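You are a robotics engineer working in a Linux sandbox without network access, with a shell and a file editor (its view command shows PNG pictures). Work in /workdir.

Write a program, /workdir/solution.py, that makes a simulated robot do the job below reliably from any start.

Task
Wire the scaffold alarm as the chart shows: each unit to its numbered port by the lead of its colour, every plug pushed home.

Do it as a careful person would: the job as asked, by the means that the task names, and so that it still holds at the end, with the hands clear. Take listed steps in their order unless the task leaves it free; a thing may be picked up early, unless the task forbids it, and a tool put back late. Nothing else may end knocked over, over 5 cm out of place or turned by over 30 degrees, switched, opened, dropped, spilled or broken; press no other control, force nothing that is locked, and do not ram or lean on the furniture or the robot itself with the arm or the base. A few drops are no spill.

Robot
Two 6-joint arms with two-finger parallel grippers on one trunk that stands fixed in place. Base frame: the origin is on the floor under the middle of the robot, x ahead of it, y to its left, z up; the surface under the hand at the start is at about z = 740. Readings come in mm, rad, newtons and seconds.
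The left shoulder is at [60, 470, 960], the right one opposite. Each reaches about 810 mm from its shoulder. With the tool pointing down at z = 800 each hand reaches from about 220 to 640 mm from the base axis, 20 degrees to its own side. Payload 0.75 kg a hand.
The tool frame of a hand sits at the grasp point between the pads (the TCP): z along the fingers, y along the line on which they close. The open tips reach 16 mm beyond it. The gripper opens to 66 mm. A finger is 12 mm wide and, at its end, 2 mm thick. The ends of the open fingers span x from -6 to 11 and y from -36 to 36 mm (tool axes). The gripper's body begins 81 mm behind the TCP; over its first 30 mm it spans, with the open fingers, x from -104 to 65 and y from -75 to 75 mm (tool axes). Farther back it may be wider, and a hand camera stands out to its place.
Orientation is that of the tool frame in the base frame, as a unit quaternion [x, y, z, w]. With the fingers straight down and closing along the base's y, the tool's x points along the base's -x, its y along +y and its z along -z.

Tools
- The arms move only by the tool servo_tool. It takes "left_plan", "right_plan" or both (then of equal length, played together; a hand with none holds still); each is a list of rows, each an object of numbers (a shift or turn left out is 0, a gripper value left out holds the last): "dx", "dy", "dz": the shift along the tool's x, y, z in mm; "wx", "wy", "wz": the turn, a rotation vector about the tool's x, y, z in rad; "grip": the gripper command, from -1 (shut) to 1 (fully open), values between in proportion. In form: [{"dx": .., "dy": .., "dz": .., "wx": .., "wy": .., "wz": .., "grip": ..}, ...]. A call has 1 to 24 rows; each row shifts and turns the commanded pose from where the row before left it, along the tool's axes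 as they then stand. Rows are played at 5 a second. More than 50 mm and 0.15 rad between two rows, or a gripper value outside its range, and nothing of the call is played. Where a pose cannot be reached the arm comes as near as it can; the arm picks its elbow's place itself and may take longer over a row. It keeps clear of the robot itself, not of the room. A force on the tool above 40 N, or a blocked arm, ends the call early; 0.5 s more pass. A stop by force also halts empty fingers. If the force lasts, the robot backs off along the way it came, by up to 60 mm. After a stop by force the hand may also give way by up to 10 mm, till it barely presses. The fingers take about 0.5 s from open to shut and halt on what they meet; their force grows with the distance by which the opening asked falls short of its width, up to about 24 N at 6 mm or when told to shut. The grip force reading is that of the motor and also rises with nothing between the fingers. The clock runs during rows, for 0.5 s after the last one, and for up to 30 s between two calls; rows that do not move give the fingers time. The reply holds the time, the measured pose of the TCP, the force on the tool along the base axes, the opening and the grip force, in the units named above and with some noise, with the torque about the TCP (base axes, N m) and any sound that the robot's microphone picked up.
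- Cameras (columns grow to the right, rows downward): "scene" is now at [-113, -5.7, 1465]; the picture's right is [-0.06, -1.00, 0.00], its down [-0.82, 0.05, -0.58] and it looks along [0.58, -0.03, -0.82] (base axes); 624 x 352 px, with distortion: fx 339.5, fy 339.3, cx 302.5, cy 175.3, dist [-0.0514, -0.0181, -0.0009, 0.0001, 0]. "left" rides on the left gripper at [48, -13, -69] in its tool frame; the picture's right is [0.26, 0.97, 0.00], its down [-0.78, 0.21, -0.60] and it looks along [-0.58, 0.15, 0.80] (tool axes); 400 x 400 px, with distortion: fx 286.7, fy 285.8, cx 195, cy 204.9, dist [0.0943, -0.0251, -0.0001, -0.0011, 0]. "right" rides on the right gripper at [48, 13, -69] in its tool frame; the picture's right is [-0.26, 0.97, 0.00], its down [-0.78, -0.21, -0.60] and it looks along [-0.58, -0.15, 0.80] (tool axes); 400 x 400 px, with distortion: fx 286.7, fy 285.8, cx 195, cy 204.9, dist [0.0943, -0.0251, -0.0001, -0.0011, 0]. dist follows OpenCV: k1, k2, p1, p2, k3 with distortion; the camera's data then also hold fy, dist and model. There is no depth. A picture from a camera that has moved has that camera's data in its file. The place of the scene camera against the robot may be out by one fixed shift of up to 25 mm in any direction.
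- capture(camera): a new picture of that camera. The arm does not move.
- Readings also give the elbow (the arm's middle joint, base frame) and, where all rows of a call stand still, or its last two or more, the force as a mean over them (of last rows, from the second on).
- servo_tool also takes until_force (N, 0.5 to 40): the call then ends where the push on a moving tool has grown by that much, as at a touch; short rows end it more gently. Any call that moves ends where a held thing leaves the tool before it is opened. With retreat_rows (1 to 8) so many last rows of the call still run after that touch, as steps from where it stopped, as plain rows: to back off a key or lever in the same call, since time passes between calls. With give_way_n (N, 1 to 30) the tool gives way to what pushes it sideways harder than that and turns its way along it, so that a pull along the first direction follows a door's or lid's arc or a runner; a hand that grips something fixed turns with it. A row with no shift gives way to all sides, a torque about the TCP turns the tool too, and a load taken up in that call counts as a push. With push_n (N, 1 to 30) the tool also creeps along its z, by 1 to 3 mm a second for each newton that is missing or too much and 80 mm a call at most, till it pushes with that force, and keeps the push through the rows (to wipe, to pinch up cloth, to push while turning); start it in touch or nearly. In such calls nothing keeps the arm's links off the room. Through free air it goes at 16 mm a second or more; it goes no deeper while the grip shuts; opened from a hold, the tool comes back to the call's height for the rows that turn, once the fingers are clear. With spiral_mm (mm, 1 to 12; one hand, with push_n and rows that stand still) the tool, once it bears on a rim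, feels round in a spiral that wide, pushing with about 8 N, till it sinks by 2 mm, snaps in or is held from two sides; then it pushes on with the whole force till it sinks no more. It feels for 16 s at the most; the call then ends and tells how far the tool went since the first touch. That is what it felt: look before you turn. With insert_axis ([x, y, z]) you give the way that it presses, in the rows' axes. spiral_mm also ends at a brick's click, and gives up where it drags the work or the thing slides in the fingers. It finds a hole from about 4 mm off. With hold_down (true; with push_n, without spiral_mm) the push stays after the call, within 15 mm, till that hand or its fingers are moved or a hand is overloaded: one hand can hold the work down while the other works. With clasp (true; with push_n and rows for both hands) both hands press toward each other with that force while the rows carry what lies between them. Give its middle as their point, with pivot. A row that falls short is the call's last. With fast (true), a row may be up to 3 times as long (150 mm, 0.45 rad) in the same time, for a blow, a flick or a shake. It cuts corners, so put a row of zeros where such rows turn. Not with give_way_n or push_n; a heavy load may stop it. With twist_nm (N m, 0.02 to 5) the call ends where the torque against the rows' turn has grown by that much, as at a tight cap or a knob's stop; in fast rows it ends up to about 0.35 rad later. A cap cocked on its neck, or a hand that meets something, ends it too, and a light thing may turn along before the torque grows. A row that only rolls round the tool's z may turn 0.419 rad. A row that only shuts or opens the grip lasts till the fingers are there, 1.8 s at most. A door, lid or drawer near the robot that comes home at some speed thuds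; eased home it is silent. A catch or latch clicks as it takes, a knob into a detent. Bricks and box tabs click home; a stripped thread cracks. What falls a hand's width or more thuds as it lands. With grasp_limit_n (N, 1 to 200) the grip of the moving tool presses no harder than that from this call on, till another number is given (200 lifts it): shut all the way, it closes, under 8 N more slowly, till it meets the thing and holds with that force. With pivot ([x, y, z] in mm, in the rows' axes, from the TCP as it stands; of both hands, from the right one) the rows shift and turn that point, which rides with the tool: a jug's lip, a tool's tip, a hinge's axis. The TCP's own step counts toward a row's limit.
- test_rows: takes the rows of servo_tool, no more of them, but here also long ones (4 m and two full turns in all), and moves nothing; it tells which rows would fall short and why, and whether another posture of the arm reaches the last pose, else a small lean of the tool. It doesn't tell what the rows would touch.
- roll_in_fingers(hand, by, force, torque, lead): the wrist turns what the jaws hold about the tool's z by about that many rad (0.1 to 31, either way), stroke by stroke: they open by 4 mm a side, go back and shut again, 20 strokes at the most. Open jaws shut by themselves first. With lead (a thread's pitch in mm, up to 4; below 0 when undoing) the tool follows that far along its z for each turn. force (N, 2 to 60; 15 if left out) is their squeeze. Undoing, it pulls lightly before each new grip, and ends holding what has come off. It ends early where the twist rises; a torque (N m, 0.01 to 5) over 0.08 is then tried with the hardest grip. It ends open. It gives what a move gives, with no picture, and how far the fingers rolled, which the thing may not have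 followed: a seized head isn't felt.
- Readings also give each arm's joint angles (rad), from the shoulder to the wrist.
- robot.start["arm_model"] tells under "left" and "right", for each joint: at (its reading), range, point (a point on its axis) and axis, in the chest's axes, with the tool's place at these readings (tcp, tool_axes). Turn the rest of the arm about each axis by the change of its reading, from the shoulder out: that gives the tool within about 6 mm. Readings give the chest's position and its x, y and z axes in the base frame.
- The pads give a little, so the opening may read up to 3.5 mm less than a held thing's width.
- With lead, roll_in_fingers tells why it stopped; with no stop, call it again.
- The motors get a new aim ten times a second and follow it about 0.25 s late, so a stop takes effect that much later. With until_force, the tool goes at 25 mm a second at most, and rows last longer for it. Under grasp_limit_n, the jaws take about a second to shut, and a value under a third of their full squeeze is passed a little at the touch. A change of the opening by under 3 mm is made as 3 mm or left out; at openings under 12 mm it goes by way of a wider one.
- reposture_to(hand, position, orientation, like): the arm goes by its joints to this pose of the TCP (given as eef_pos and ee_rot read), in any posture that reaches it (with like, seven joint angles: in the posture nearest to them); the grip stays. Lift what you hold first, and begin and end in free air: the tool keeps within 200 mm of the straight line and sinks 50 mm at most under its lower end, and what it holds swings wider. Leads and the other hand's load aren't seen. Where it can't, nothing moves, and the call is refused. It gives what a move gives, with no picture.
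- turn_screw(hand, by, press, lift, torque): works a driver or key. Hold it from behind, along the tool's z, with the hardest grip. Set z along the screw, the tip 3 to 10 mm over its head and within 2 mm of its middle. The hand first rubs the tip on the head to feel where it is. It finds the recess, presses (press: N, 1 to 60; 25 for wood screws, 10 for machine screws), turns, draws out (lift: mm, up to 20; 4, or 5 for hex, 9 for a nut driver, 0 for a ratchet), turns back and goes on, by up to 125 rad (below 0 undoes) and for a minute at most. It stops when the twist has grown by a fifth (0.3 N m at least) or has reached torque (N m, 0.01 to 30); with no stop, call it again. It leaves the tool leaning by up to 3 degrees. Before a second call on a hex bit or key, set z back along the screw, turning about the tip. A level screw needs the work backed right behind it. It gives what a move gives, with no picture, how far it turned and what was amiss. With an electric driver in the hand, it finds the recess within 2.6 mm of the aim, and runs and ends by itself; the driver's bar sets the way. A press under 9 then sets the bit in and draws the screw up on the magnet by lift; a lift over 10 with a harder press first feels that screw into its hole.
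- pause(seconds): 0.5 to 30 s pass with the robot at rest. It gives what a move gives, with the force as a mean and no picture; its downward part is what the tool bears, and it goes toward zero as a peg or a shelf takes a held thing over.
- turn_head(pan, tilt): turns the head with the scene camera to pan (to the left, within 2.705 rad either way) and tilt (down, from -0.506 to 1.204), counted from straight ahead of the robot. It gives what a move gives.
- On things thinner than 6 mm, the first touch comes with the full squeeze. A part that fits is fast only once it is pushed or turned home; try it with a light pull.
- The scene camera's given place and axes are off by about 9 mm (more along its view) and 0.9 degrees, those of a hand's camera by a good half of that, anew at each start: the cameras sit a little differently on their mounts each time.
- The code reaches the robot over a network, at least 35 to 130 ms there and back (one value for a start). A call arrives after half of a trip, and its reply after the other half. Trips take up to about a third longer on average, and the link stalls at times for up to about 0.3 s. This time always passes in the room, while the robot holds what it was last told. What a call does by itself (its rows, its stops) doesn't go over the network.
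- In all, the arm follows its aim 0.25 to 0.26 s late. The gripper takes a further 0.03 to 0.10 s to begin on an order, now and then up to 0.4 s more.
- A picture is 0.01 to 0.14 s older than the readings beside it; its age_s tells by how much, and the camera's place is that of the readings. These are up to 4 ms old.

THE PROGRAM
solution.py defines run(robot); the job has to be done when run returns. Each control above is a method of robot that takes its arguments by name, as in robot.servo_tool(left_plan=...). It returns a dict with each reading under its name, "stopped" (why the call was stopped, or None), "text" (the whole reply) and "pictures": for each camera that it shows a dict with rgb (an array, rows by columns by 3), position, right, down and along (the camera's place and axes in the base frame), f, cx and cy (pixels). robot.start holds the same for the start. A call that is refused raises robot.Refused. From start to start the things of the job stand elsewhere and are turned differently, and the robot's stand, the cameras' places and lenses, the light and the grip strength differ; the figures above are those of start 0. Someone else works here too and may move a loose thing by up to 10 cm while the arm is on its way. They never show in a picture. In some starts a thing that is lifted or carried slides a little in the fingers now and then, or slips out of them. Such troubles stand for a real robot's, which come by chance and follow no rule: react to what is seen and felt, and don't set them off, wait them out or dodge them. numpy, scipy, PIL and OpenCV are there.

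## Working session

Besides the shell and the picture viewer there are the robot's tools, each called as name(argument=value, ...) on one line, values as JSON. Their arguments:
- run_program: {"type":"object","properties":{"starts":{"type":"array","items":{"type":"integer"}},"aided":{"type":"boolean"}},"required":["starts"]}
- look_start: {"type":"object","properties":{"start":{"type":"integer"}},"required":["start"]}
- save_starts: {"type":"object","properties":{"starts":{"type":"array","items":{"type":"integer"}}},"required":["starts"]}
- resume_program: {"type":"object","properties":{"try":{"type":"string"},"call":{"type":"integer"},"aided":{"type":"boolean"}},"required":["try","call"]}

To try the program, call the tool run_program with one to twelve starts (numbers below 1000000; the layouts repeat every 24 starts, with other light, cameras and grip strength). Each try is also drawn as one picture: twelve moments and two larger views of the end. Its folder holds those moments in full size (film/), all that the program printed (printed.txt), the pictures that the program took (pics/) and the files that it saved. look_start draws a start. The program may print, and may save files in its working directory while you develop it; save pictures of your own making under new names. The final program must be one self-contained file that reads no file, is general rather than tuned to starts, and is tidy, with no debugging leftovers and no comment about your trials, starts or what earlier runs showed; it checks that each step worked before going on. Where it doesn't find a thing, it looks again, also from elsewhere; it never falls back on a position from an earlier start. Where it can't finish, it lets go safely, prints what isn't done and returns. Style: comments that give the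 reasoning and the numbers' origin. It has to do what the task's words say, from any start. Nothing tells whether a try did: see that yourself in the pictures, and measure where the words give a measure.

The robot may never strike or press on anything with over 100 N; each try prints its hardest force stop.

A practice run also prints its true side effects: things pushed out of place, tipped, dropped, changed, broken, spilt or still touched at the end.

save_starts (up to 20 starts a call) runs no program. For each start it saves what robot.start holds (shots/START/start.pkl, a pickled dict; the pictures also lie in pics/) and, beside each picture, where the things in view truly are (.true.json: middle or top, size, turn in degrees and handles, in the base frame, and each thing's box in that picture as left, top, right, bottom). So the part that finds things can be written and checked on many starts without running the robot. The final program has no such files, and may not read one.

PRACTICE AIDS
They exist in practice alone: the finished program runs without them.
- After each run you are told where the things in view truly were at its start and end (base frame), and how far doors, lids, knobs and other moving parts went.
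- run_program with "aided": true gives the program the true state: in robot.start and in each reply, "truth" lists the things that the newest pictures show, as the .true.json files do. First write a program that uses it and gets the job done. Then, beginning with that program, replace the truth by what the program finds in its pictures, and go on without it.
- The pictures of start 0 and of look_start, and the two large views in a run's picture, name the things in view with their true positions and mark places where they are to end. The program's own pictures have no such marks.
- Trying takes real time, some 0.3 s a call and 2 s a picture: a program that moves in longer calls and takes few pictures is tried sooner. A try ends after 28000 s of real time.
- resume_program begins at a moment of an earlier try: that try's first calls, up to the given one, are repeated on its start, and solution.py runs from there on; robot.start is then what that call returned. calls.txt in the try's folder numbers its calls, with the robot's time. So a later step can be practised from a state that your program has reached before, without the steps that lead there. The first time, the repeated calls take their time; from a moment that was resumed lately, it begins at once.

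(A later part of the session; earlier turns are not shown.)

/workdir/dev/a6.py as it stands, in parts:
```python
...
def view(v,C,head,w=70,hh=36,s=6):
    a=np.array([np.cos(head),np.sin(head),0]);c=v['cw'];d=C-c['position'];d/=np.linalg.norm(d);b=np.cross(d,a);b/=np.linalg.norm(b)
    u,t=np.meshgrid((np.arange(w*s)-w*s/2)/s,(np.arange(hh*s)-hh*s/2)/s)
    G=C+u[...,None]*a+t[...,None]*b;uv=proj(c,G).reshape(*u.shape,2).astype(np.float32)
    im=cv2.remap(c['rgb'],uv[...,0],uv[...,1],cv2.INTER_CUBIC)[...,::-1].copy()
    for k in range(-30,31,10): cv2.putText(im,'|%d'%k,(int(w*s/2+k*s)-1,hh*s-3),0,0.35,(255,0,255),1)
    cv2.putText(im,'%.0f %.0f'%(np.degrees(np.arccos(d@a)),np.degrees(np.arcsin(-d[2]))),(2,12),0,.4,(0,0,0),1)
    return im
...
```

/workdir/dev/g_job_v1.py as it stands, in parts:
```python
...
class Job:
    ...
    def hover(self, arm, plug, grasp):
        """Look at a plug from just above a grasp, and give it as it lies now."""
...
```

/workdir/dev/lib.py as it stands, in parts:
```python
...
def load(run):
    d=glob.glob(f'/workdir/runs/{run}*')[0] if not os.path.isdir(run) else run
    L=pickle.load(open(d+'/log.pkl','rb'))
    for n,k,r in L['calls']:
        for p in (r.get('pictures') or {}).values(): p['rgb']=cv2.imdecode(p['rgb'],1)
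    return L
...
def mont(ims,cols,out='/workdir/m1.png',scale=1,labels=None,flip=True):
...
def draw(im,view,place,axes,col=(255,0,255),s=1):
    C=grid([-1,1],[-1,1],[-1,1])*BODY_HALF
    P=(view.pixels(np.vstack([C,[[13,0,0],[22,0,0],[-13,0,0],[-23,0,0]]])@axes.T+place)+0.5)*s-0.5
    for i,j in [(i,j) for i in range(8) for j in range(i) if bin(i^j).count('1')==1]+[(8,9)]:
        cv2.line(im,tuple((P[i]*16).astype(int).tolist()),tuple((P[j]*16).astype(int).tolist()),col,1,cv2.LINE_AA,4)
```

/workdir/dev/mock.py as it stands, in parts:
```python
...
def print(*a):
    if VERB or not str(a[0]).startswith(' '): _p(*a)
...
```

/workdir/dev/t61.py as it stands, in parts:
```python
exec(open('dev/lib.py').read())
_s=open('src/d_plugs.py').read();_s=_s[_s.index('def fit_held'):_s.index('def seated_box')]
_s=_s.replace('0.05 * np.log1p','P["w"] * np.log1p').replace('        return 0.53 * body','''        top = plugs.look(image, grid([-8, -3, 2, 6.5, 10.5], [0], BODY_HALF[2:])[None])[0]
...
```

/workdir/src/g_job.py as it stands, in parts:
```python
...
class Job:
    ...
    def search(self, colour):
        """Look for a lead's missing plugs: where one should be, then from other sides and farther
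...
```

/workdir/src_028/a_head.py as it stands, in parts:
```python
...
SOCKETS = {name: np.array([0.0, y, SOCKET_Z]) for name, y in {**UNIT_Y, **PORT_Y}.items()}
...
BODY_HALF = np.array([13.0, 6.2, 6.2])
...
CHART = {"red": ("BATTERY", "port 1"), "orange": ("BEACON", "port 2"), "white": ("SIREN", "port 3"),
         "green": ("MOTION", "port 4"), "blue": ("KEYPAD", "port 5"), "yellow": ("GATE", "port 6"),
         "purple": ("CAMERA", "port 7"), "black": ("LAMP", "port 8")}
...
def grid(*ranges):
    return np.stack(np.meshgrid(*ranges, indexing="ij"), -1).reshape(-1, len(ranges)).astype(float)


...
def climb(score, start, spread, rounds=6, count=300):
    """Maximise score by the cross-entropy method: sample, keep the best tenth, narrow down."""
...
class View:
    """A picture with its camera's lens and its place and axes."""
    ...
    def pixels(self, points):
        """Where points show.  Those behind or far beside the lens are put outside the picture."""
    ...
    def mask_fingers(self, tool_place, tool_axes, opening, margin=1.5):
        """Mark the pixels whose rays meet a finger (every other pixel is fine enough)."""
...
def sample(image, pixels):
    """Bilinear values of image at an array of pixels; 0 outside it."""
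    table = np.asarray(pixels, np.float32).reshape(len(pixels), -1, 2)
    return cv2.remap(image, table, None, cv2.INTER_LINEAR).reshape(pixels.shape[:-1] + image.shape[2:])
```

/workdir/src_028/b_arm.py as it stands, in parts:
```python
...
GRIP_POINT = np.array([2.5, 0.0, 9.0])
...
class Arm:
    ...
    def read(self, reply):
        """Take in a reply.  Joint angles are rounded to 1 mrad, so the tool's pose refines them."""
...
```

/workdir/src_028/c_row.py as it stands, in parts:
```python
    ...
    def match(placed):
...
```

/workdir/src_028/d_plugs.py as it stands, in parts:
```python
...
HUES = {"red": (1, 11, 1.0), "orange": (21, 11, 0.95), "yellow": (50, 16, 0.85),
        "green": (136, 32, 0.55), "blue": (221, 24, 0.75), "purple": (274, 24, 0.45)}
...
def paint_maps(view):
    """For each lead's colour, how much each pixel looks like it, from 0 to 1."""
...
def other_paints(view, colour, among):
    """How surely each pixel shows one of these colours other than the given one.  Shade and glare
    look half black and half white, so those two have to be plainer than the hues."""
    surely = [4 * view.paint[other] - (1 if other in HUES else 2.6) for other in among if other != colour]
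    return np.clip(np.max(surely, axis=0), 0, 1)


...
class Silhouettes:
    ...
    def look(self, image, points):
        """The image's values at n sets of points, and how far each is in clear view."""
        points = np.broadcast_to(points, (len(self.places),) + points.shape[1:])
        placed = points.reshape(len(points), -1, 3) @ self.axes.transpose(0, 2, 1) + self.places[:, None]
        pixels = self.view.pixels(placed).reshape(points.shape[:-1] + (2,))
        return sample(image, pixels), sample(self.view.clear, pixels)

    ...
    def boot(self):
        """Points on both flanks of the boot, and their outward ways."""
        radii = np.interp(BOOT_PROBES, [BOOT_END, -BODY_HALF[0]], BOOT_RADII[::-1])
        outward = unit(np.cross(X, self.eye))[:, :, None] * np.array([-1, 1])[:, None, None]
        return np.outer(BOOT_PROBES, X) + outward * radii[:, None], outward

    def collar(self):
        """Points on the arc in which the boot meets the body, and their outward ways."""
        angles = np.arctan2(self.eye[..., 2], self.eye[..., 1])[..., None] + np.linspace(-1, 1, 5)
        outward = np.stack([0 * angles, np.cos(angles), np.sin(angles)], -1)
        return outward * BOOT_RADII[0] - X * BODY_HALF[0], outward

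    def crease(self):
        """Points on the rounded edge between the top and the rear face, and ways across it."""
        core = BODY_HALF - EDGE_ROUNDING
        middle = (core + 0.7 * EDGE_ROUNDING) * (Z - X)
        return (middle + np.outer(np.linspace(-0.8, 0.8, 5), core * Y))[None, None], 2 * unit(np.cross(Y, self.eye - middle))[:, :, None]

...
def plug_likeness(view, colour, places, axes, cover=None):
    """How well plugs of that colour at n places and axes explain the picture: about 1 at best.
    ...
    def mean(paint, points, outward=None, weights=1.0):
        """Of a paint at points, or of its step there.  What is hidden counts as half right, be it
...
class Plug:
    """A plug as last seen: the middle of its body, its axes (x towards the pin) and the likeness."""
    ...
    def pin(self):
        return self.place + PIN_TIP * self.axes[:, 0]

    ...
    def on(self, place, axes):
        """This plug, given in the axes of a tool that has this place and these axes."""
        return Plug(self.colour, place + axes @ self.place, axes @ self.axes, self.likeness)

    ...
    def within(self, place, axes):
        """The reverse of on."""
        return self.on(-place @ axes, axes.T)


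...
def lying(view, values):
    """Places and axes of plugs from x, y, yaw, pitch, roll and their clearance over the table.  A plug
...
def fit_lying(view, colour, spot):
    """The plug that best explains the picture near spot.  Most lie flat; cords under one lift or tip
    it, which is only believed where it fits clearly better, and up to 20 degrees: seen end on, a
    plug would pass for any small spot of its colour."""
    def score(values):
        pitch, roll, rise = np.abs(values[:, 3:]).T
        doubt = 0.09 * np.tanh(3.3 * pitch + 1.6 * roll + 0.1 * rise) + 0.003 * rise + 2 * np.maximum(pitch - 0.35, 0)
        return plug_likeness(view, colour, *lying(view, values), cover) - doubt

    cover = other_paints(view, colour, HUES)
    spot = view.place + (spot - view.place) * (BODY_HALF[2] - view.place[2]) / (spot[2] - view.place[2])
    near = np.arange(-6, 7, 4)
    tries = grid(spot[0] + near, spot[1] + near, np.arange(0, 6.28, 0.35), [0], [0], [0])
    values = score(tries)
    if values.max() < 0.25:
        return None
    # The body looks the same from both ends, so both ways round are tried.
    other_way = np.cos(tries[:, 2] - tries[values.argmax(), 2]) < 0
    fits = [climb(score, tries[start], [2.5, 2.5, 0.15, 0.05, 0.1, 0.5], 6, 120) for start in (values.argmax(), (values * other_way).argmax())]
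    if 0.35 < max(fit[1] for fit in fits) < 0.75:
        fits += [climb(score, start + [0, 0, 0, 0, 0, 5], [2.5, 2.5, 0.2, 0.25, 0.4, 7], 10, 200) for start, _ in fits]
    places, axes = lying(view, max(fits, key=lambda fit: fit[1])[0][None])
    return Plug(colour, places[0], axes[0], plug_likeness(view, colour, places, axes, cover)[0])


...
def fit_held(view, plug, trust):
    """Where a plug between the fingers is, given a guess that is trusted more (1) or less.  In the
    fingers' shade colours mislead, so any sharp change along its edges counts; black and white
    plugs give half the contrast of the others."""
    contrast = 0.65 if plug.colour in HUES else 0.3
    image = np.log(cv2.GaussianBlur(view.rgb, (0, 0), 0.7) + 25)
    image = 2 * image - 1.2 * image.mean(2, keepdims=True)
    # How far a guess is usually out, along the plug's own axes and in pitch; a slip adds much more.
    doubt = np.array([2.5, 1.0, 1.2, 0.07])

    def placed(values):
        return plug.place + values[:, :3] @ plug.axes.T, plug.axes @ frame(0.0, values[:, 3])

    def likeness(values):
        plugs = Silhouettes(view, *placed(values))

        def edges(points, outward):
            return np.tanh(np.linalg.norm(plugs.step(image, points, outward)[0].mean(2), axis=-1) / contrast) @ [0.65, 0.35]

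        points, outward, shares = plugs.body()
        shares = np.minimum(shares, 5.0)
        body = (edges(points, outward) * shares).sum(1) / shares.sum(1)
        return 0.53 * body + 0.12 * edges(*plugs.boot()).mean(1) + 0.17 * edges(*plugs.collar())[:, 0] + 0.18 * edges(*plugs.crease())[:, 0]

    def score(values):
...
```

```bash
cd /workdir; cat >> dev/lib.py <<'E'
def unpack(o):
    v=View.__new__(View);v.rgb=cv2.imdecode(o['rgb'],1).astype(np.float32);v.clear=cv2.imdecode(o['clear'],0).astype(np.float32)/255
    v.focal,v.centre,v.lens,v.place,v.axes=o['focal'],o['centre'],o['lens'],o['place'],o['axes'];v.size=np.array(v.rgb.shape[1::-1]);return v
def crop(v,plugs,half=110,gamma=0.7,s=2):
    im=cv2.resize(np.clip(v.rgb,0,255).astype(np.uint8),None,fx=s,fy=s,interpolation=cv2.INTER_CUBIC);im=(255*(im/255.)**gamma).astype(np.uint8)
    for p,c in zip(plugs,[(0,255,255),(255,0,255),(255,255,0)]): draw(im,v,p.place,p.axes,c,s)
    u=np.clip(v.pixels(plugs[0].place[None])[0].astype(int),0,399)*s+half
    im=cv2.copyMakeBorder(im,half,half,half,half,0);return im[u[1]-half:u[1]+half,u[0]-half:u[0]+half]
E
cat > dev/t66.py <<'E'
exec(open('dev/lib.py').read())
H=pickle.load(open('dev/hover.pkl','rb'));R=[]
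for o in H:
    if not (9.5<o['seen'][2]<30): continue
    v=unpack(o);v.paint=paint_maps(v);col=o['colour'];cover=other_paints(v,col,HUES)
    p=fit_lying(v,col,o['seen'])
    if p is None: continue
    spot=v.place+(p.place-v.place)*(6.2-v.place[2])/(p.place[2]-v.place[2])
    def lk(x): return plug_likeness(v,col,*lying(v,x),cover)
    def flat(x): return lk(np.column_stack([x,np.zeros((len(x),3))]))
    def free(x):
        pitch,roll,rise=np.abs(x[:,3:]).T
        return lk(x)-(0.09*np.tanh(3.3*pitch+1.6*roll+0.1*rise)+0.003*rise+2*np.maximum(pitch-0.35,0))
    f,fs=climb(flat,[*spot[:2],p.yaw],[2.5,2.5,.15],8,200)
    g,gs=max([climb(free,[*f,0,0,5],[2.5,2.5,.2,.25,.4,7],10,200) for _ in range(2)],key=lambda t:t[1])
    pf=Plug(col,*[a[0] for a in lying(v,np.r_[f,0,0,0][None])]);pg=Plug(col,*[a[0] for a in lying(v,g[None])])
    print(o['run'],o['call'],col,'flat %.2f gain %.3f raw %.3f'%(fs,gs-fs,lk(g[None])[0]-fs),'z %.0f'%pg.place[2],g[3:].round(2),'flat-before',(pf.place-o['before']).round(),'free-before',(pg.place-o['before']).round())
    R.append((crop(v,[pf,pg]),f"{o['run']} {o['call']} {gs-fs:.3f}"))
mont([r[0] for r in R],8,labels=[r[1] for r in R],scale=0.9)
E
python3 dev/t66.py
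```

```text
480 151 black flat 0.65 gain -0.007 raw 0.063 z 11 [-0.    0.23  3.85] flat-before [-4.  3. -2.] free-before [-3.  8.  3.]
480 278 black flat 0.56 gain 0.224 raw 0.293 z 10 [0.   0.4  2.12] flat-before [ 1.  1. -1.] free-before [-2. -0.  3.]
480 481 orange flat 0.71 gain 0.073 raw 0.121 z 8 [-0.11  0.15 -0.04] flat-before [ 1. -6.  0.] free-before [ 0. -7.  2.]
482 202 white flat 0.46 gain 0.071 raw 0.156 z 11 [-0.18 -0.62 -0.5 ] flat-before [-2.  4.  0.] free-before [-5. -0.  5.]
482 323 black flat 0.63 gain 0.014 raw 0.032 z 7 [0.   0.1  0.19] flat-before [-4.  2. -2.] free-before [-4.  3. -1.]
485 239 purple flat 0.83 gain 0.000 raw 0.004 z 6 [-0.   -0.02  0.04] flat-before [ 0. -1.  0.] free-before [ 0. -0.  0.]
485 361 black flat 0.62 gain 0.009 raw 0.091 z 13 [0.06 0.15 5.05] flat-before [-0. -1.  0.] free-before [0. 6. 7.]
486 538 black flat 0.61 gain -0.001 raw 0.046 z 8 [-0.04  0.28  0.06] flat-before [ 1. -4.  0.] free-before [-3. -1.  2.]
489 219 purple flat 0.58 gain 0.102 raw 0.204 z 15 [-0.15 -0.62 -4.92] flat-before [ 1. -0.  0.] free-before [-2.  5.  9.]
490 229 black flat 0.62 gain 0.003 raw 0.011 z 6 [-0.    0.05 -0.01] flat-before [-0. -2. -1.] free-before [-0. -2. -1.]
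490 515 green flat 0.65 gain 0.025 raw 0.090 z 9 [-0.25 -0.05 -0.04] flat-before [ 1. -1.  0.] free-before [-2.  5.  3.]
490 580 green flat 0.66 gain 0.105 raw 0.193 z 12 [0.34 0.59 0.2 ] flat-before [-1. -3. -2.] free-before [-6. -1.  4.]
490 788 green flat 0.55 gain 0.010 raw 0.122 z 18 [0.18 0.2  8.66] flat-before [ 21. -10. -26.] free-before [ 11.  -4. -14.]
490 822 green flat 0.60 gain 0.001 raw 0.010 z 7 [ 0.02 -0.   -0.25] flat-before [-10.   6.  -2.] free-before [-10.   6.  -1.]
491 331 black flat 0.65 gain -0.010 raw 0.031 z 8 [0.04 0.22 0.17] flat-before [-2. -2.  0.] free-before [-1.  0.  2.]
492 140 black flat 0.66 gain -0.003 raw -0.001 z 6 [ 0.   -0.   -0.08] flat-before [ 0. -1. -1.] free-before [ 0. -1. -1.]
492 232 black flat 0.63 gain 0.015 raw 0.092 z 11 [ 0.31 -0.01  1.17] flat-before [ 6. -3.  0.] free-before [1. 3. 5.]
493 135 purple flat 0.82 gain 0.006 raw 0.018 z 7 [-0.01  0.05  0.  ] flat-before [ 1. -0.  0.] free-before [ 1. -0.  1.]
721 189 black flat 0.68 gain 0.018 raw 0.099 z 11 [ 0.31  0.27 -0.1 ] flat-before [-0. -1.  0.] free-before [-1.  6.  5.]
724 197 black flat 0.65 gain -0.016 raw 0.058 z 11 [0.05 0.21 3.67] flat-before [-0. -2.  0.] free-before [0. 4. 5.]
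724 207 black flat 0.62 gain 0.001 raw 0.091 z 13 [0.29 0.25 2.81] flat-before [-0. -9. -7.] free-before [-0.  3.  0.]
737 108 black flat 0.60 gain 0.005 raw 0.024 z 7 [ 0.02 -0.08 -0.19] flat-before [ 3.  2. -2.] free-before [ 1.  1. -1.]
738 243 black flat 0.73 gain 0.029 raw 0.091 z 9 [0.21 0.1  0.  ] flat-before [-2.  2.  0.] free-before [-1. -1.  3.]
739 341 green flat 0.64 gain 0.167 raw 0.252 z 11 [ 0.25  0.62 -0.06] flat-before [-0.  4. -1.] free-before [-4.  0.  4.]
739 396 green flat 0.56 gain 0.103 raw 0.184 z 11 [-0.35 -0.19  0.03] flat-before [ 1. -1. -4.] free-before [-7.  0.  1.]
741 416 black flat 0.74 gain 0.003 raw 0.008 z 6 [-0.    0.04 -0.01] flat-before [-1. -1.  0.] free-before [-1. -1.  0.]
741 518 black flat 0.60 gain 0.000 raw 0.088 z 12 [0.34 0.46 0.27] flat-before [ 2.  1. -1.] free-before [-5. -1.  5.]
741 574 purple flat 0.61 gain 0.025 raw 0.098 z 10 [-0.28  0.16  0.08] flat-before [-10.  -8.  -1.] free-before [-12. -15.   3.]
742 163 black flat 0.64 gain 0.010 raw 0.024 z 7 [ 0.03 -0.04 -0.02] flat-before [-1.  1. -1.] free-before [-1.  0. -0.]
742 256 black flat 0.71 gain -0.002 raw 0.007 z 7 [-0.   -0.04  0.09] flat-before [-0. -0.  0.] free-before [-0.  0.  1.]
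743 360 green flat 0.74 gain 0.024 raw 0.050 z 7 [-0.    0.12  0.55] flat-before [ 5. -5.  0.] free-before [ 4. -4.  1.]
962 276 black flat 0.64 gain 0.016 raw 0.098 z 11 [ 0.33  0.22 -0.21] flat-before [-1. -8. -1.] free-before [ 1. -2.  4.]
962 382 black flat 0.75 gain 0.017 raw 0.055 z 8 [ 0.12  0.04 -0.03] flat-before [-0. -0. -1.] free-before [-0. -2.  1.]
965 376 black flat 0.63 gain -0.003 raw 0.097 z 16 [-0.03  0.15 -8.63] flat-before [-0.  0.  0.] free-before [ 0. 10. 10.]
968 309 green flat 0.67 gain 0.020 raw 0.096 z 10 [-0.34 -0.06 -0.05] flat-before [-1.  1. -1.] free-before [-1. -6.  3.]
970 267 black flat 0.65 gain 0.015 raw 0.104 z 13 [ 0.33 -0.05 -3.19] flat-before [-1. -1.  0.] free-before [1. 7. 7.]
979 275 black flat 0.71 gain 0.002 raw 0.011 z 7 [ 0.03 -0.    0.04] flat-before [ 1.  0. -1.] free-before [ 0. -1. -0.]
979 358 green flat 0.61 gain 0.143 raw 0.242 z 14 [0.04 0.8  4.97] flat-before [-1.  5.  0.] free-before [-6. -2.  8.]
```

View /workdir/m1.png

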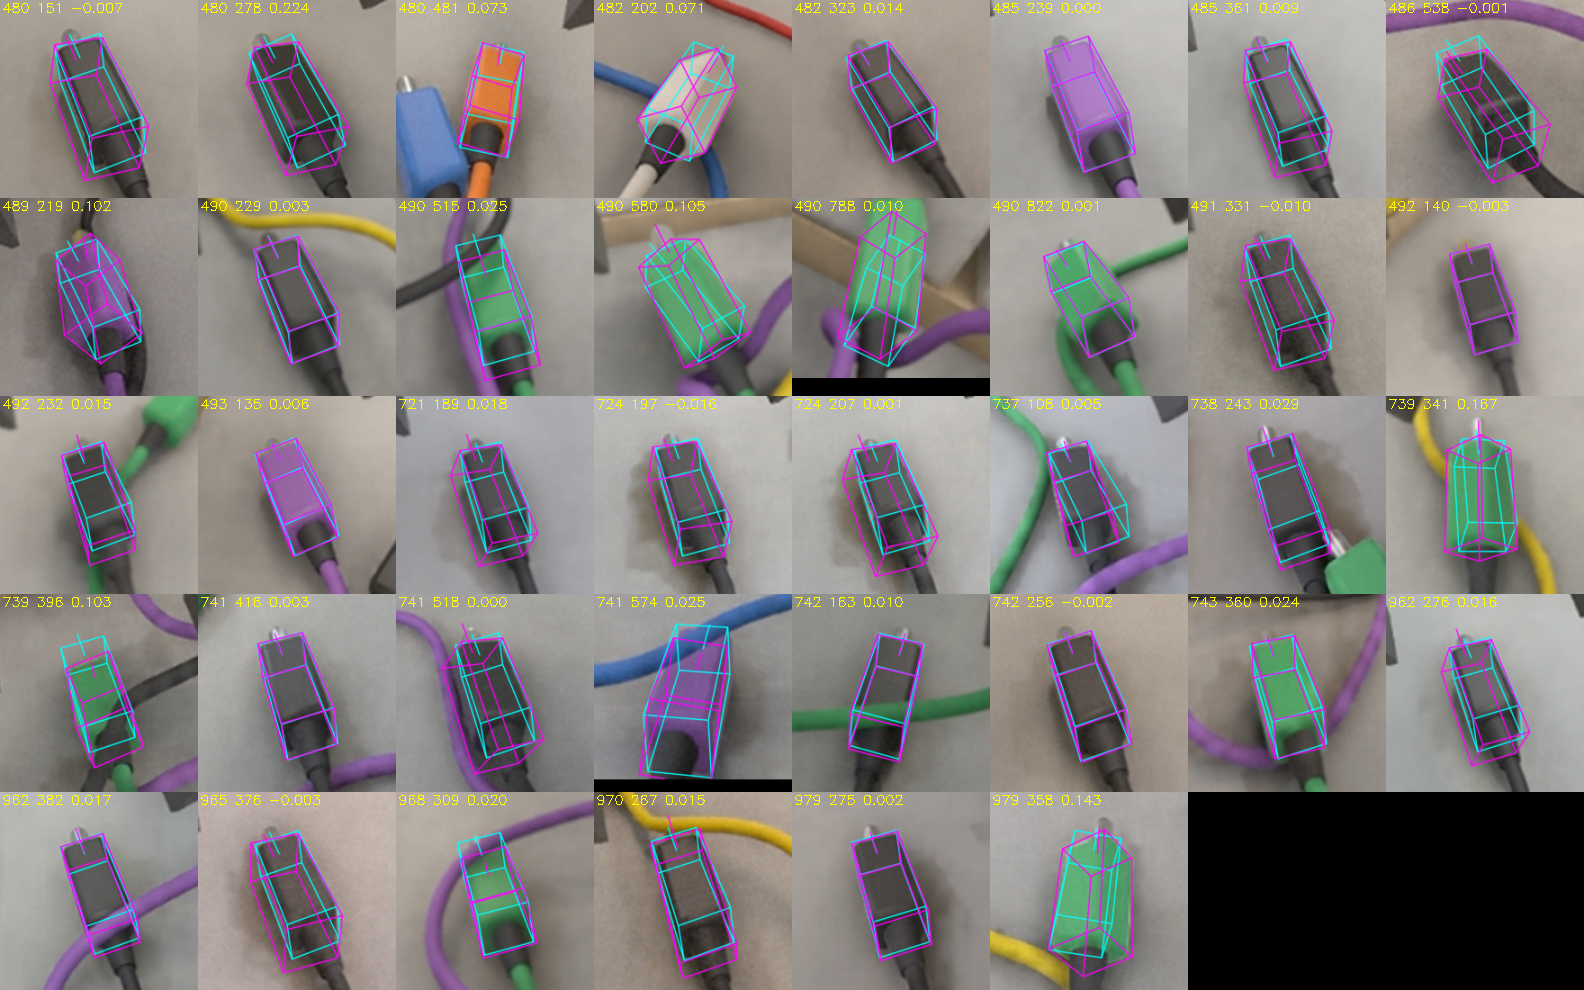

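```bash
cd /workdir; python3 - <<'E'
p='src/d_plugs.py'; s=open(p).read()
s=s.replace('''    it, which is only believed where it fits clearly better, and up to 20 degrees: seen end on, a
    plug would pass for any small spot of its colour."""
    def score(values):
        pitch, roll, rise = np.abs(values[:, 3:]).T
        doubt = 0.09 * np.tanh(3.3 * pitch + 1.6 * roll + 0.1 * rise) + 0.003 * rise + 2 * np.maximum(pitch - 0.35, 0)
''','''    it, which is only believed where it fits clearly better, and up to 20 degrees: seen end on, a
    plug would pass for any small spot of its colour.  A black one gains 0.1 by taking in its shadow."""
    def score(values):
        pitch, roll, rise = np.abs(values[:, 3:]).T
        doubt = (0.17 if colour == "black" else 0.12) * np.tanh(3.3 * pitch + 1.6 * roll + 0.1 * rise)
        doubt += 0.003 * rise + 2 * np.maximum(pitch - 0.35, 0)
''')
open(p,'w').write(s)
E
cat > dev/t67.py <<'E'
# collect held views (024,026,028) -> dev/held3.pkl
exec(open('dev/lib.py').read())
import re
out=[]
for d in sorted(glob.glob('runs/02[468]_*')):
    T=open(d+'/dbg.txt').read().split('\n')
    res={}
    for i,l in enumerate(T):
        m=re.match(r'\[(\d+)\]    held ',l)
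        if m:
            nxt=[x for x in T[i+1:i+60] if re.search(r'   (home|missed|jammed|slid|misjudged) \[|Trying again',x)]
            w=[x for x in T[i+1:i+8] if ' work 0 0' in x]
            res[int(m[1])]=(nxt[0].split()[1] if nxt else '?', float(re.search(r'\[ *(-?[\d.]+)',w[0].split('work 0 0')[1])[1]) if w else None)
    L=load(d[5:])
    for m in L['views']:
        if 'held' not in m: continue
        v=View(L['calls'][m['call']-1][2]['pictures'][m['arm']],m['place'],m['axes']);v.mask_fingers(*m['tool'],m['opening'],0.0)
        out.append(dict(run=d[-3:],call=m['call'],colour=m['held'][0],held=m['held'][1:],guess=m['guess'],tool=m['tool'],socket=m['socket'],res=res.get(m['call']),
                        rgb=cv2.imencode('.png',v.rgb.astype(np.uint8))[1],clear=cv2.imencode('.png',(v.clear*255).astype(np.uint8))[1],
                        focal=v.focal,centre=v.centre,lens=v.lens,place=v.place,axes=v.axes))
pickle.dump(out,open('dev/held3.pkl','wb'));print(len(out))
from collections import Counter
for c in CHART:
    first=[o for i,o in enumerate(out) if o['colour']==c and not (i and out[i-1]['socket']==o['socket'] and out[i-1]['run']==o['run'] and o['call']-out[i-1]['call']<32)]
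    print(c,len(first),Counter(o['res'][0] for o in first))
E
python3 dev/t67.py
cat > dev/t68.py <<'E'
exec(open('dev/lib.py').read())
H=pickle.load(open('dev/held3.pkl','rb'))
top=grid([-9,-3,3,9],[-3,0,3],[6.2])
for col in ('black',):
  for sock in CHART[col]:
    rows=[]
    for o in H:
        if o['socket']!=sock: continue
        v=unpack(o);p=Plug(col,*o['held']).on(*o['tool'])
        g=v.rgb.mean(2);px=v.pixels(top@p.axes.T+p.place)
        face=np.percentile(sample(g,v.pixels(SOCKETS[sock]+grid([0],[-8,0,8],[-9,9,13]))),70)
        val=sample(g,px)
        rows.append((round(float(val.mean()/face),2),round(float(val.max()/face),2),round(float(val.mean()/np.percentile(g,90)),2),o['run'],o['call'],o['res'][0][:4]))
    print(sock,sorted(rows)[::-1][:45])
E
python3 dev/t68.py
```

```text
772
red 72 Counter({'home': 63, 'missed': 8, 'jammed': 1})
orange 73 Counter({'home': 63, 'missed': 10})
white 74 Counter({'home': 50, 'missed': 17, 'misjudged': 3, 'slid': 2, 'jammed': 1, 'Trying': 1})
green 79 Counter({'home': 66, 'Trying': 6, 'missed': 4, 'jammed': 2, 'slid': 1})
blue 72 Counter({'home': 64, 'missed': 7, 'Trying': 1})
yellow 73 Counter({'home': 65, 'missed': 6, 'Trying': 1, 'jammed': 1})
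purple 72 Counter({'home': 65, 'missed': 6, 'misjudged': 1})
black 82 Counter({'home': 56, 'missed': 11, 'misjudged': 9, 'Trying': 3, 'slid': 3})
LAMP [(1.11, 1.2, 0.66, '492', 251, 'Tryi'), (1.02, 1.22, 0.63, '970', 304, 'miss'), (1.02, 1.18, 0.64, '970', 295, 'miss'), (1.0, 1.05, 0.58, '492', 177, 'miss'), (0.98, 1.32, 0.62, '978', 291, 'Tryi'), (0.98, 1.05, 0.57, '482', 374, 'slid'), (0.98, 1.04, 0.57, '970', 280, 'miss'), (0.97, 1.09, 0.55, '492', 186, 'miss'), (0.97, 1.08, 0.55, '492', 198, 'miss'), (0.97, 1.06, 0.56, '492', 207, 'miss'), (0.97, 1.04, 0.57, '492', 216, 'miss'), (0.94, 1.14, 0.6, '970', 331, 'miss'), (0.94, 1.13, 0.62, '970', 349, 'miss'), (0.94, 1.13, 0.59, '970', 313, 'miss'), (0.93, 1.08, 0.61, '970', 340, 'miss'), (0.92, 1.14, 0.6, '970', 322, 'miss'), (0.91, 1.35, 0.2, '485', 373, 'miss'), (0.89, 1.62, 0.19, '485', 465, 'home'), (0.89, 1.49, 0.2, '485', 400, 'miss'), (0.88, 1.32, 0.2, '485', 388, 'miss'), (0.77, 1.21, 0.49, '965', 397, 'Tryi'), (0.75, 1.03, 0.46, '965', 388, 'misj'), (0.73, 1.31, 0.17, '485', 415, 'Tryi'), (0.71, 1.06, 0.41, '492', 168, 'miss'), (0.68, 1.07, 0.38, '491', 343, 'miss'), (0.67, 0.76, 0.32, '490', 258, 'slid'), (0.65, 1.05, 0.38, '492', 159, 'miss'), (0.64, 0.98, 0.37, '492', 150, 'miss'), (0.61, 0.81, 0.3, '970', 421, 'home'), (0.57, 0.91, 0.32, '490', 240, 'slid'), (0.57, 0.69, 0.22, '490', 312, 'home'), (0.56, 1.14, 0.31, '488', 221, 'miss'), (0.56, 0.69, 0.21, '489', 267, 'home'), (0.53, 1.01, 0.29, '488', 230, 'home'), (0.53, 0.96, 0.3, '491', 358, 'miss'), (0.53, 0.92, 0.29, '721', 201, 'misj'), (0.51, 1.06, 0.3, '742', 266, 'misj'), (0.47, 0.54, 0.3, '741', 558, 'home'), (0.46, 1.0, 0.29, '724', 238, 'home'), (0.45, 0.93, 0.27, '482', 362, 'miss'), (0.45, 0.92, 0.27, '482', 335, 'miss'), (0.45, 0.91, 0.27, '482',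 347, 'miss'), (0.45, 0.52, 0.2, '978', 332, 'miss'), (0.44, 0.95, 0.26, '721', 210, 'home'), (0.44, 0.62, 0.26, '490', 297, 'miss')]
port 8 [(1.39, 1.48, 1.12, '741', 495, 'slid'), (1.23, 1.28, 1.09, '741', 477, 'misj'), (1.11, 1.18, 1.07, '741', 456, 'miss'), (1.05, 1.1, 1.13, '741', 486, 'miss'), (0.89, 1.51, 0.25, '485', 437, 'home'), (0.77, 0.94, 0.2, '489', 203, 'home'), (0.76, 1.14, 0.76, '741', 465, 'slid'), (0.76, 1.03, 0.71, '741', 438, 'miss'), (0.72, 1.04, 0.66, '741', 429, 'misj'), (0.61, 1.03, 0.51, '979', 286, 'misj'), (0.6, 0.75, 0.37, '486', 566, 'home'), (0.55, 1.01, 0.52, '741', 447, 'miss'), (0.5, 0.59, 0.43, '741', 528, 'home'), (0.47, 1.0, 0.22, '486', 502, 'miss'), (0.45, 1.0, 0.35, '737', 124, 'misj'), (0.39, 0.48, 0.35, '491', 287, 'home'), (0.38, 0.48, 0.26, '978', 254, 'home'), (0.37, 0.46, 0.26, '721', 173, 'home'), (0.36, 0.85, 0.29, '962', 391, 'slid'), (0.36, 0.43, 0.3, '739', 278, 'home'), (0.34, 0.65, 0.2, '486', 511, 'Tryi'), (0.34, 0.4, 0.31, '979', 295, 'home'), (0.33, 0.43, 0.26, '488', 94, 'home'), (0.32, 0.41, 0.27, '962', 405, 'home'), (0.31, 0.41, 0.23, '968', 94, 'slid'), (0.3, 0.39, 0.21, '737', 133, 'home'), (0.3, 0.38, 0.27, '738', 254, 'misj'), (0.29, 0.37, 0.23, '982', 204, 'home'), (0.29, 0.36, 0.21, '961', 168, 'home'), (0.29, 0.35, 0.23, '736', 188, 'home'), (0.28, 0.49, 0.22, '486', 493, 'miss'), (0.28, 0.46, 0.19, '968', 111, 'miss'), (0.28, 0.39, 0.23, '495', 88, 'home'), (0.28, 0.37, 0.2, '486', 229, 'miss'), (0.28, 0.35, 0.23, '727', 559, 'home'), (0.28, 0.34, 0.22, '740', 235, 'home'), (0.27, 0.38, 0.23, '490', 160, 'home'), (0.27, 0.36, 0.26, '976', 274, 'home'), (0.27, 0.34, 0.23, '493', 368, 'home'), (0.27, 0.34, 0.21, '492', 89, 'home'), (0.27, 0.31, 0.22, '965', 419, 'home'), (0.26, 0.34, 0.24, '738', 263, 'home'),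 (0.25, 1.02, 0.23, '970', 383, 'misj'), (0.25, 0.34, 0.23, '960', 179, 'home'), (0.25, 0.32, 0.21, '723', 315, 'home')]
```

```bash
cd /workdir; python3 - <<'E'
p='src/d_plugs.py'; s=open(p).read()
s=s.replace('''    image = 2 * image - 1.2 * image.mean(2, keepdims=True)
''','''    image = 2 * image - 1.2 * image.mean(2, keepdims=True)
    # The top of a black one mirrors the row's face with half its brightness at the most.
    light = view.rgb.max(2)
    glare = np.clip(light / np.percentile(light, 90) / 0.2 - 2.5, 0, 1) * (plug.colour == "black")
''')
s=s.replace('''        return 0.53 * body + 0.12 * edges(*plugs.boot()).mean(1) + 0.17 * edges(*plugs.collar())[:, 0] + 0.18 * edges(*plugs.crease())[:, 0]
''','''        inner = 0.12 * edges(*plugs.boot()).mean(1) + 0.17 * edges(*plugs.collar())[:, 0] + 0.18 * edges(*plugs.crease())[:, 0]
        return 0.53 * body + inner - 0.4 * plugs.look(glare, grid([-9, -2, 5, 10], [-3, 3], [BODY_HALF[2]])[None])[0].mean(1)
''')
s=s.replace("np.clip(light / np.percentile(light, 90) / 0.2 - 2.5, 0, 1) * (plug.colour == \"black\")","np.float32(np.clip(light / np.percentile(light, 90) / 0.2 - 2.5, 0, 1) * (plug.colour == \"black\"))")
open(p,'w').write(s)
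E
cat > dev/t69.py <<'E'
# refit first held views of a colour; guess made flat where the hover fit was raised
exec(open('dev/lib.py').read())
H=pickle.load(open('dev/held3.pkl','rb'));col=sys.argv[1];R=[];same=[]
for i,o in enumerate(H):
    if o['colour']!=col or (i and H[i-1]['socket']==o['socket'] and H[i-1]['run']==o['run'] and o['call']-H[i-1]['call']<32): continue
    v=unpack(o);old=Plug(col,*o['held']).on(*o['tool']);g=Plug(col,*o['guess']).on(*o['tool'])
    new=fit_held(v,g,1.0);d=(new.pin()-old.pin())@old.axes
    if o['res'][0]=='home' and np.linalg.norm(d)<1.5: same.append(d);continue
    print(o['run'],o['call'],o['socket'],o['res'],'new-old pin',d.round(1),'grip',((GRIP_POINT-new.within(*o['tool']).place)@new.within(*o['tool']).axes).round())
    R.append((crop(v,[new,old],130,0.55,3),f"{o['run']} {o['call']} {o['res'][0]}"))
print(len(same),np.std(same,0))
mont([r[0] for r in R[:36]],6,labels=[r[1] for r in R])
E
python3 dev/t69.py black
```

```text
480 162 LAMP ('missed', -4.0) new-old pin [ 0.1 -0.  -0.8] grip [-5. -1.  1.]
480 288 LAMP ('missed', -3.6) new-old pin [-0.1  0.  -0.7] grip [-4. -1.  2.]
482 335 LAMP ('missed', -4.9) new-old pin [ 0.5  0.  -3.7] grip [-5. -0. -2.]
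485 373 LAMP ('missed', -6.6) new-old pin [-0.2  0.   0. ] grip [-4. -0. -3.]
486 229 port 8 ('missed', -1.6) new-old pin [ 0.1 -0.  -0.1] grip [1. 1. 3.]
486 442 LAMP ('Trying', None) new-old pin [-0.4  0.2  0.8] grip [ 4.  1. -2.]
486 493 port 8 ('missed', -2.5) new-old pin [ 0.2 -0.  -0. ] grip [0. 1. 5.]
488 221 LAMP ('missed', -3.5) new-old pin [-0.   0.1 -3.7] grip [-3. -0.  1.]
490 240 LAMP ('slid', -5.4) new-old pin [ 1.3  0.9 -0.2] grip [-4. -1. -5.]
490 297 LAMP ('missed', -2.7) new-old pin [-0.2  0.  -0.7] grip [-5. -1.  7.]
491 343 LAMP ('missed', -6.5) new-old pin [-0.9 -0.1 -6. ] grip [-3. -0. -2.]
492 150 LAMP ('missed', -3.5) new-old pin [  0.9   0.2 -10.9] grip [-6.  1. -1.]
492 251 LAMP ('Trying', None) new-old pin [-9.1 -1.8 -3.1] grip [-7.  1. -4.]
721 201 LAMP ('misjudged', -5.3) new-old pin [ 2.  -0.2 -7. ] grip [-8. -0. -1.]
724 238 LAMP ('home', 1.3) new-old pin [-0.2  0.7 -2.8] grip [-7. -1.  3.]
737 124 port 8 ('misjudged', -10.0) new-old pin [ 0.6 -0.8 -7.2] grip [ 0. -1. -5.]
738 254 port 8 ('misjudged', -4.2) new-old pin [-0.   0.   0.2] grip [-0.  1.  4.]
741 429 port 8 ('misjudged', -7.6) new-old pin [  4.1   0.1 -10.9] grip [-5. -1. -0.]
742 266 LAMP ('misjudged', -3.3) new-old pin [-0.3 -0.4 -6.8] grip [-5.  0.  0.]
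962 287 LAMP ('misjudged', -8.1) new-old pin [-0.6  0.1 -1.7] grip [ 2. -0.  1.]
962 391 port 8 ('slid', -12.4) new-old pin [-0.   0.  -0.3] grip [-0. -0.  2.]
965 388 LAMP ('misjudged', -7.2) new-old pin [ 3.5 -0.2 -8. ] grip [-9. -0. -1.]
968 94 port 8 ('slid', -1.2) new-old pin [-0.  0.  0.] grip [-4.  0.  3.]
970 280 LAMP ('missed', 1.0) new-old pin [-14.7   0.7 -11.2] grip [ 3. -1. -3.]
970 383 port 8 ('misjudged', -2.5) new-old pin [ 1.4 -0.1 -4.8] grip [-5.  0.  3.]
978 291 LAMP ('Trying', None) new-old pin [-9.2  1.5 -7.1] grip [-9. -2.  3.]
979 286 port 8 ('misjudged', -7.2) new-old pin [-4.2  0.3 -5.5] grip [ 2. -0. -2.]
55 [0.14 0.08 0.24]
```

View /workdir/m1.png

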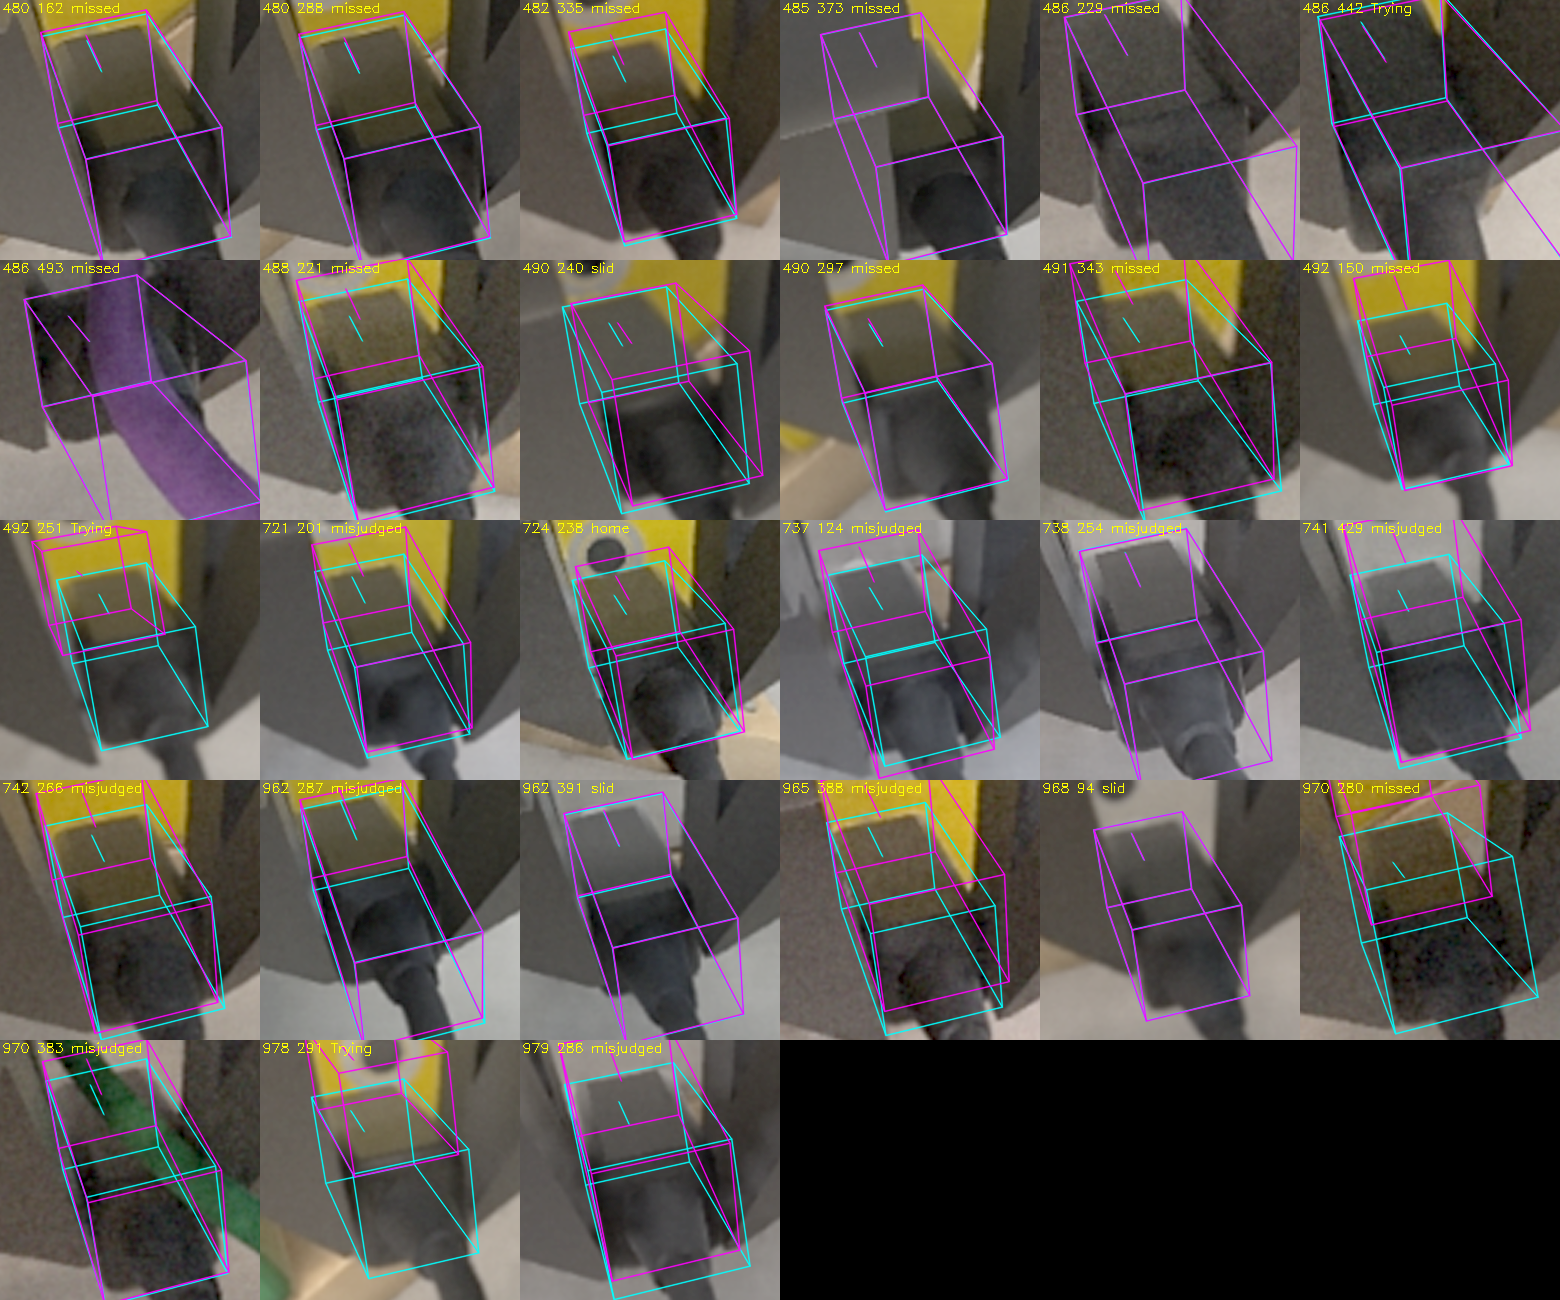

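```bash
cd /workdir; python3 dev/t69.py white | cut -c1-110
```

```text
480 687 port 3 ('missed', -2.3) new-old pin [-0.  0.  0.] grip [-2. -1.  3.]
480 724 SIREN ('missed', -0.6) new-old pin [-0.3 -0.   0.3] grip [ 0. -1.  3.]
482 170 SIREN ('slid', 1.2) new-old pin [0.  0.  0.1] grip [-5. -0.  2.]
485 586 SIREN ('missed', -0.9) new-old pin [-0.  -0.  -0.1] grip [-2. -1.  2.]
488 596 port 3 ('missed', -2.2) new-old pin [-0.1 -0.   0.1] grip [-0.  0.  2.]
489 498 port 3 ('missed', -0.0) new-old pin [0. 0. 0.] grip [-2. -1. -0.]
490 364 port 3 ('missed', -0.5) new-old pin [-0.1  0.   0.1] grip [-2. -1.  2.]
491 517 port 3 ('missed', -0.4) new-old pin [ 0. -0. -0.] grip [-0.  1.  4.]
491 553 SIREN ('missed', -1.0) new-old pin [-0. -0.  0.] grip [-1.  1.  2.]
494 398 port 3 ('missed', -1.5) new-old pin [ 0. -0. -0.] grip [ 1. -0.  6.]
495 456 SIREN ('missed', -1.2) new-old pin [0.  0.  0.1] grip [-5.  0.  2.]
495 493 port 3 ('missed', -0.3) new-old pin [ 0.   0.  -0.1] grip [-3.  1.  3.]
724 526 SIREN ('missed', 0.9) new-old pin [0.2 0.  0.1] grip [-3. -1.  4.]
736 493 port 3 ('missed', -1.4) new-old pin [ 0.   0.  -0.1] grip [ 2. -0.  2.]
736 539 SIREN ('misjudged', -3.2) new-old pin [-0.   0.   0.3] grip [-2. -0.  2.]
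738 350 port 3 ('slid', -2.4) new-old pin [ 0.   0.  -0.2] grip [1. 0. 3.]
740 485 port 3 ('home', 1.4) new-old pin [-3.4 -0.3 -1.7] grip [-0.  1.  5.]
741 264 port 3 ('missed', 0.7) new-old pin [ 0.1  0.  -0.1] grip [-2. -0.  3.]
741 311 SIREN ('jammed', 1.2) new-old pin [ 0.1 -0.   0.1] grip [-7.  0.  2.]
742 505 port 3 ('missed', -2.2) new-old pin [0. 0. 0.] grip [-0. -1.  6.]
960 527 SIREN ('missed', -0.1) new-old pin [0. 0. 0.] grip [-0. -0.  2.]
965 559 SIREN ('misjudged', -4.6) new-old pin [-0.2  0.  -0.4] grip [ 4. -1.  1.]
968 524 SIREN ('missed', -2.5) new-old pin [ 0.1 -0.  -0. ] grip [-1.  1.  2.]
982 654 port 3 ('Trying', None) new-old pin [-0.1 -0.   0.1] grip [ 6. -0.  7.]
982 675 SIREN ('misjudged', -3.1) new-old pin [ 0.1  0.  -0.1] grip [ 1. -0.  3.]
983 932 SIREN ('home', 0.9) new-old pin [ 1.3 -0.  -3. ] grip [-1.  2.  5.]
48 [0.14 0.03 0.09]
```

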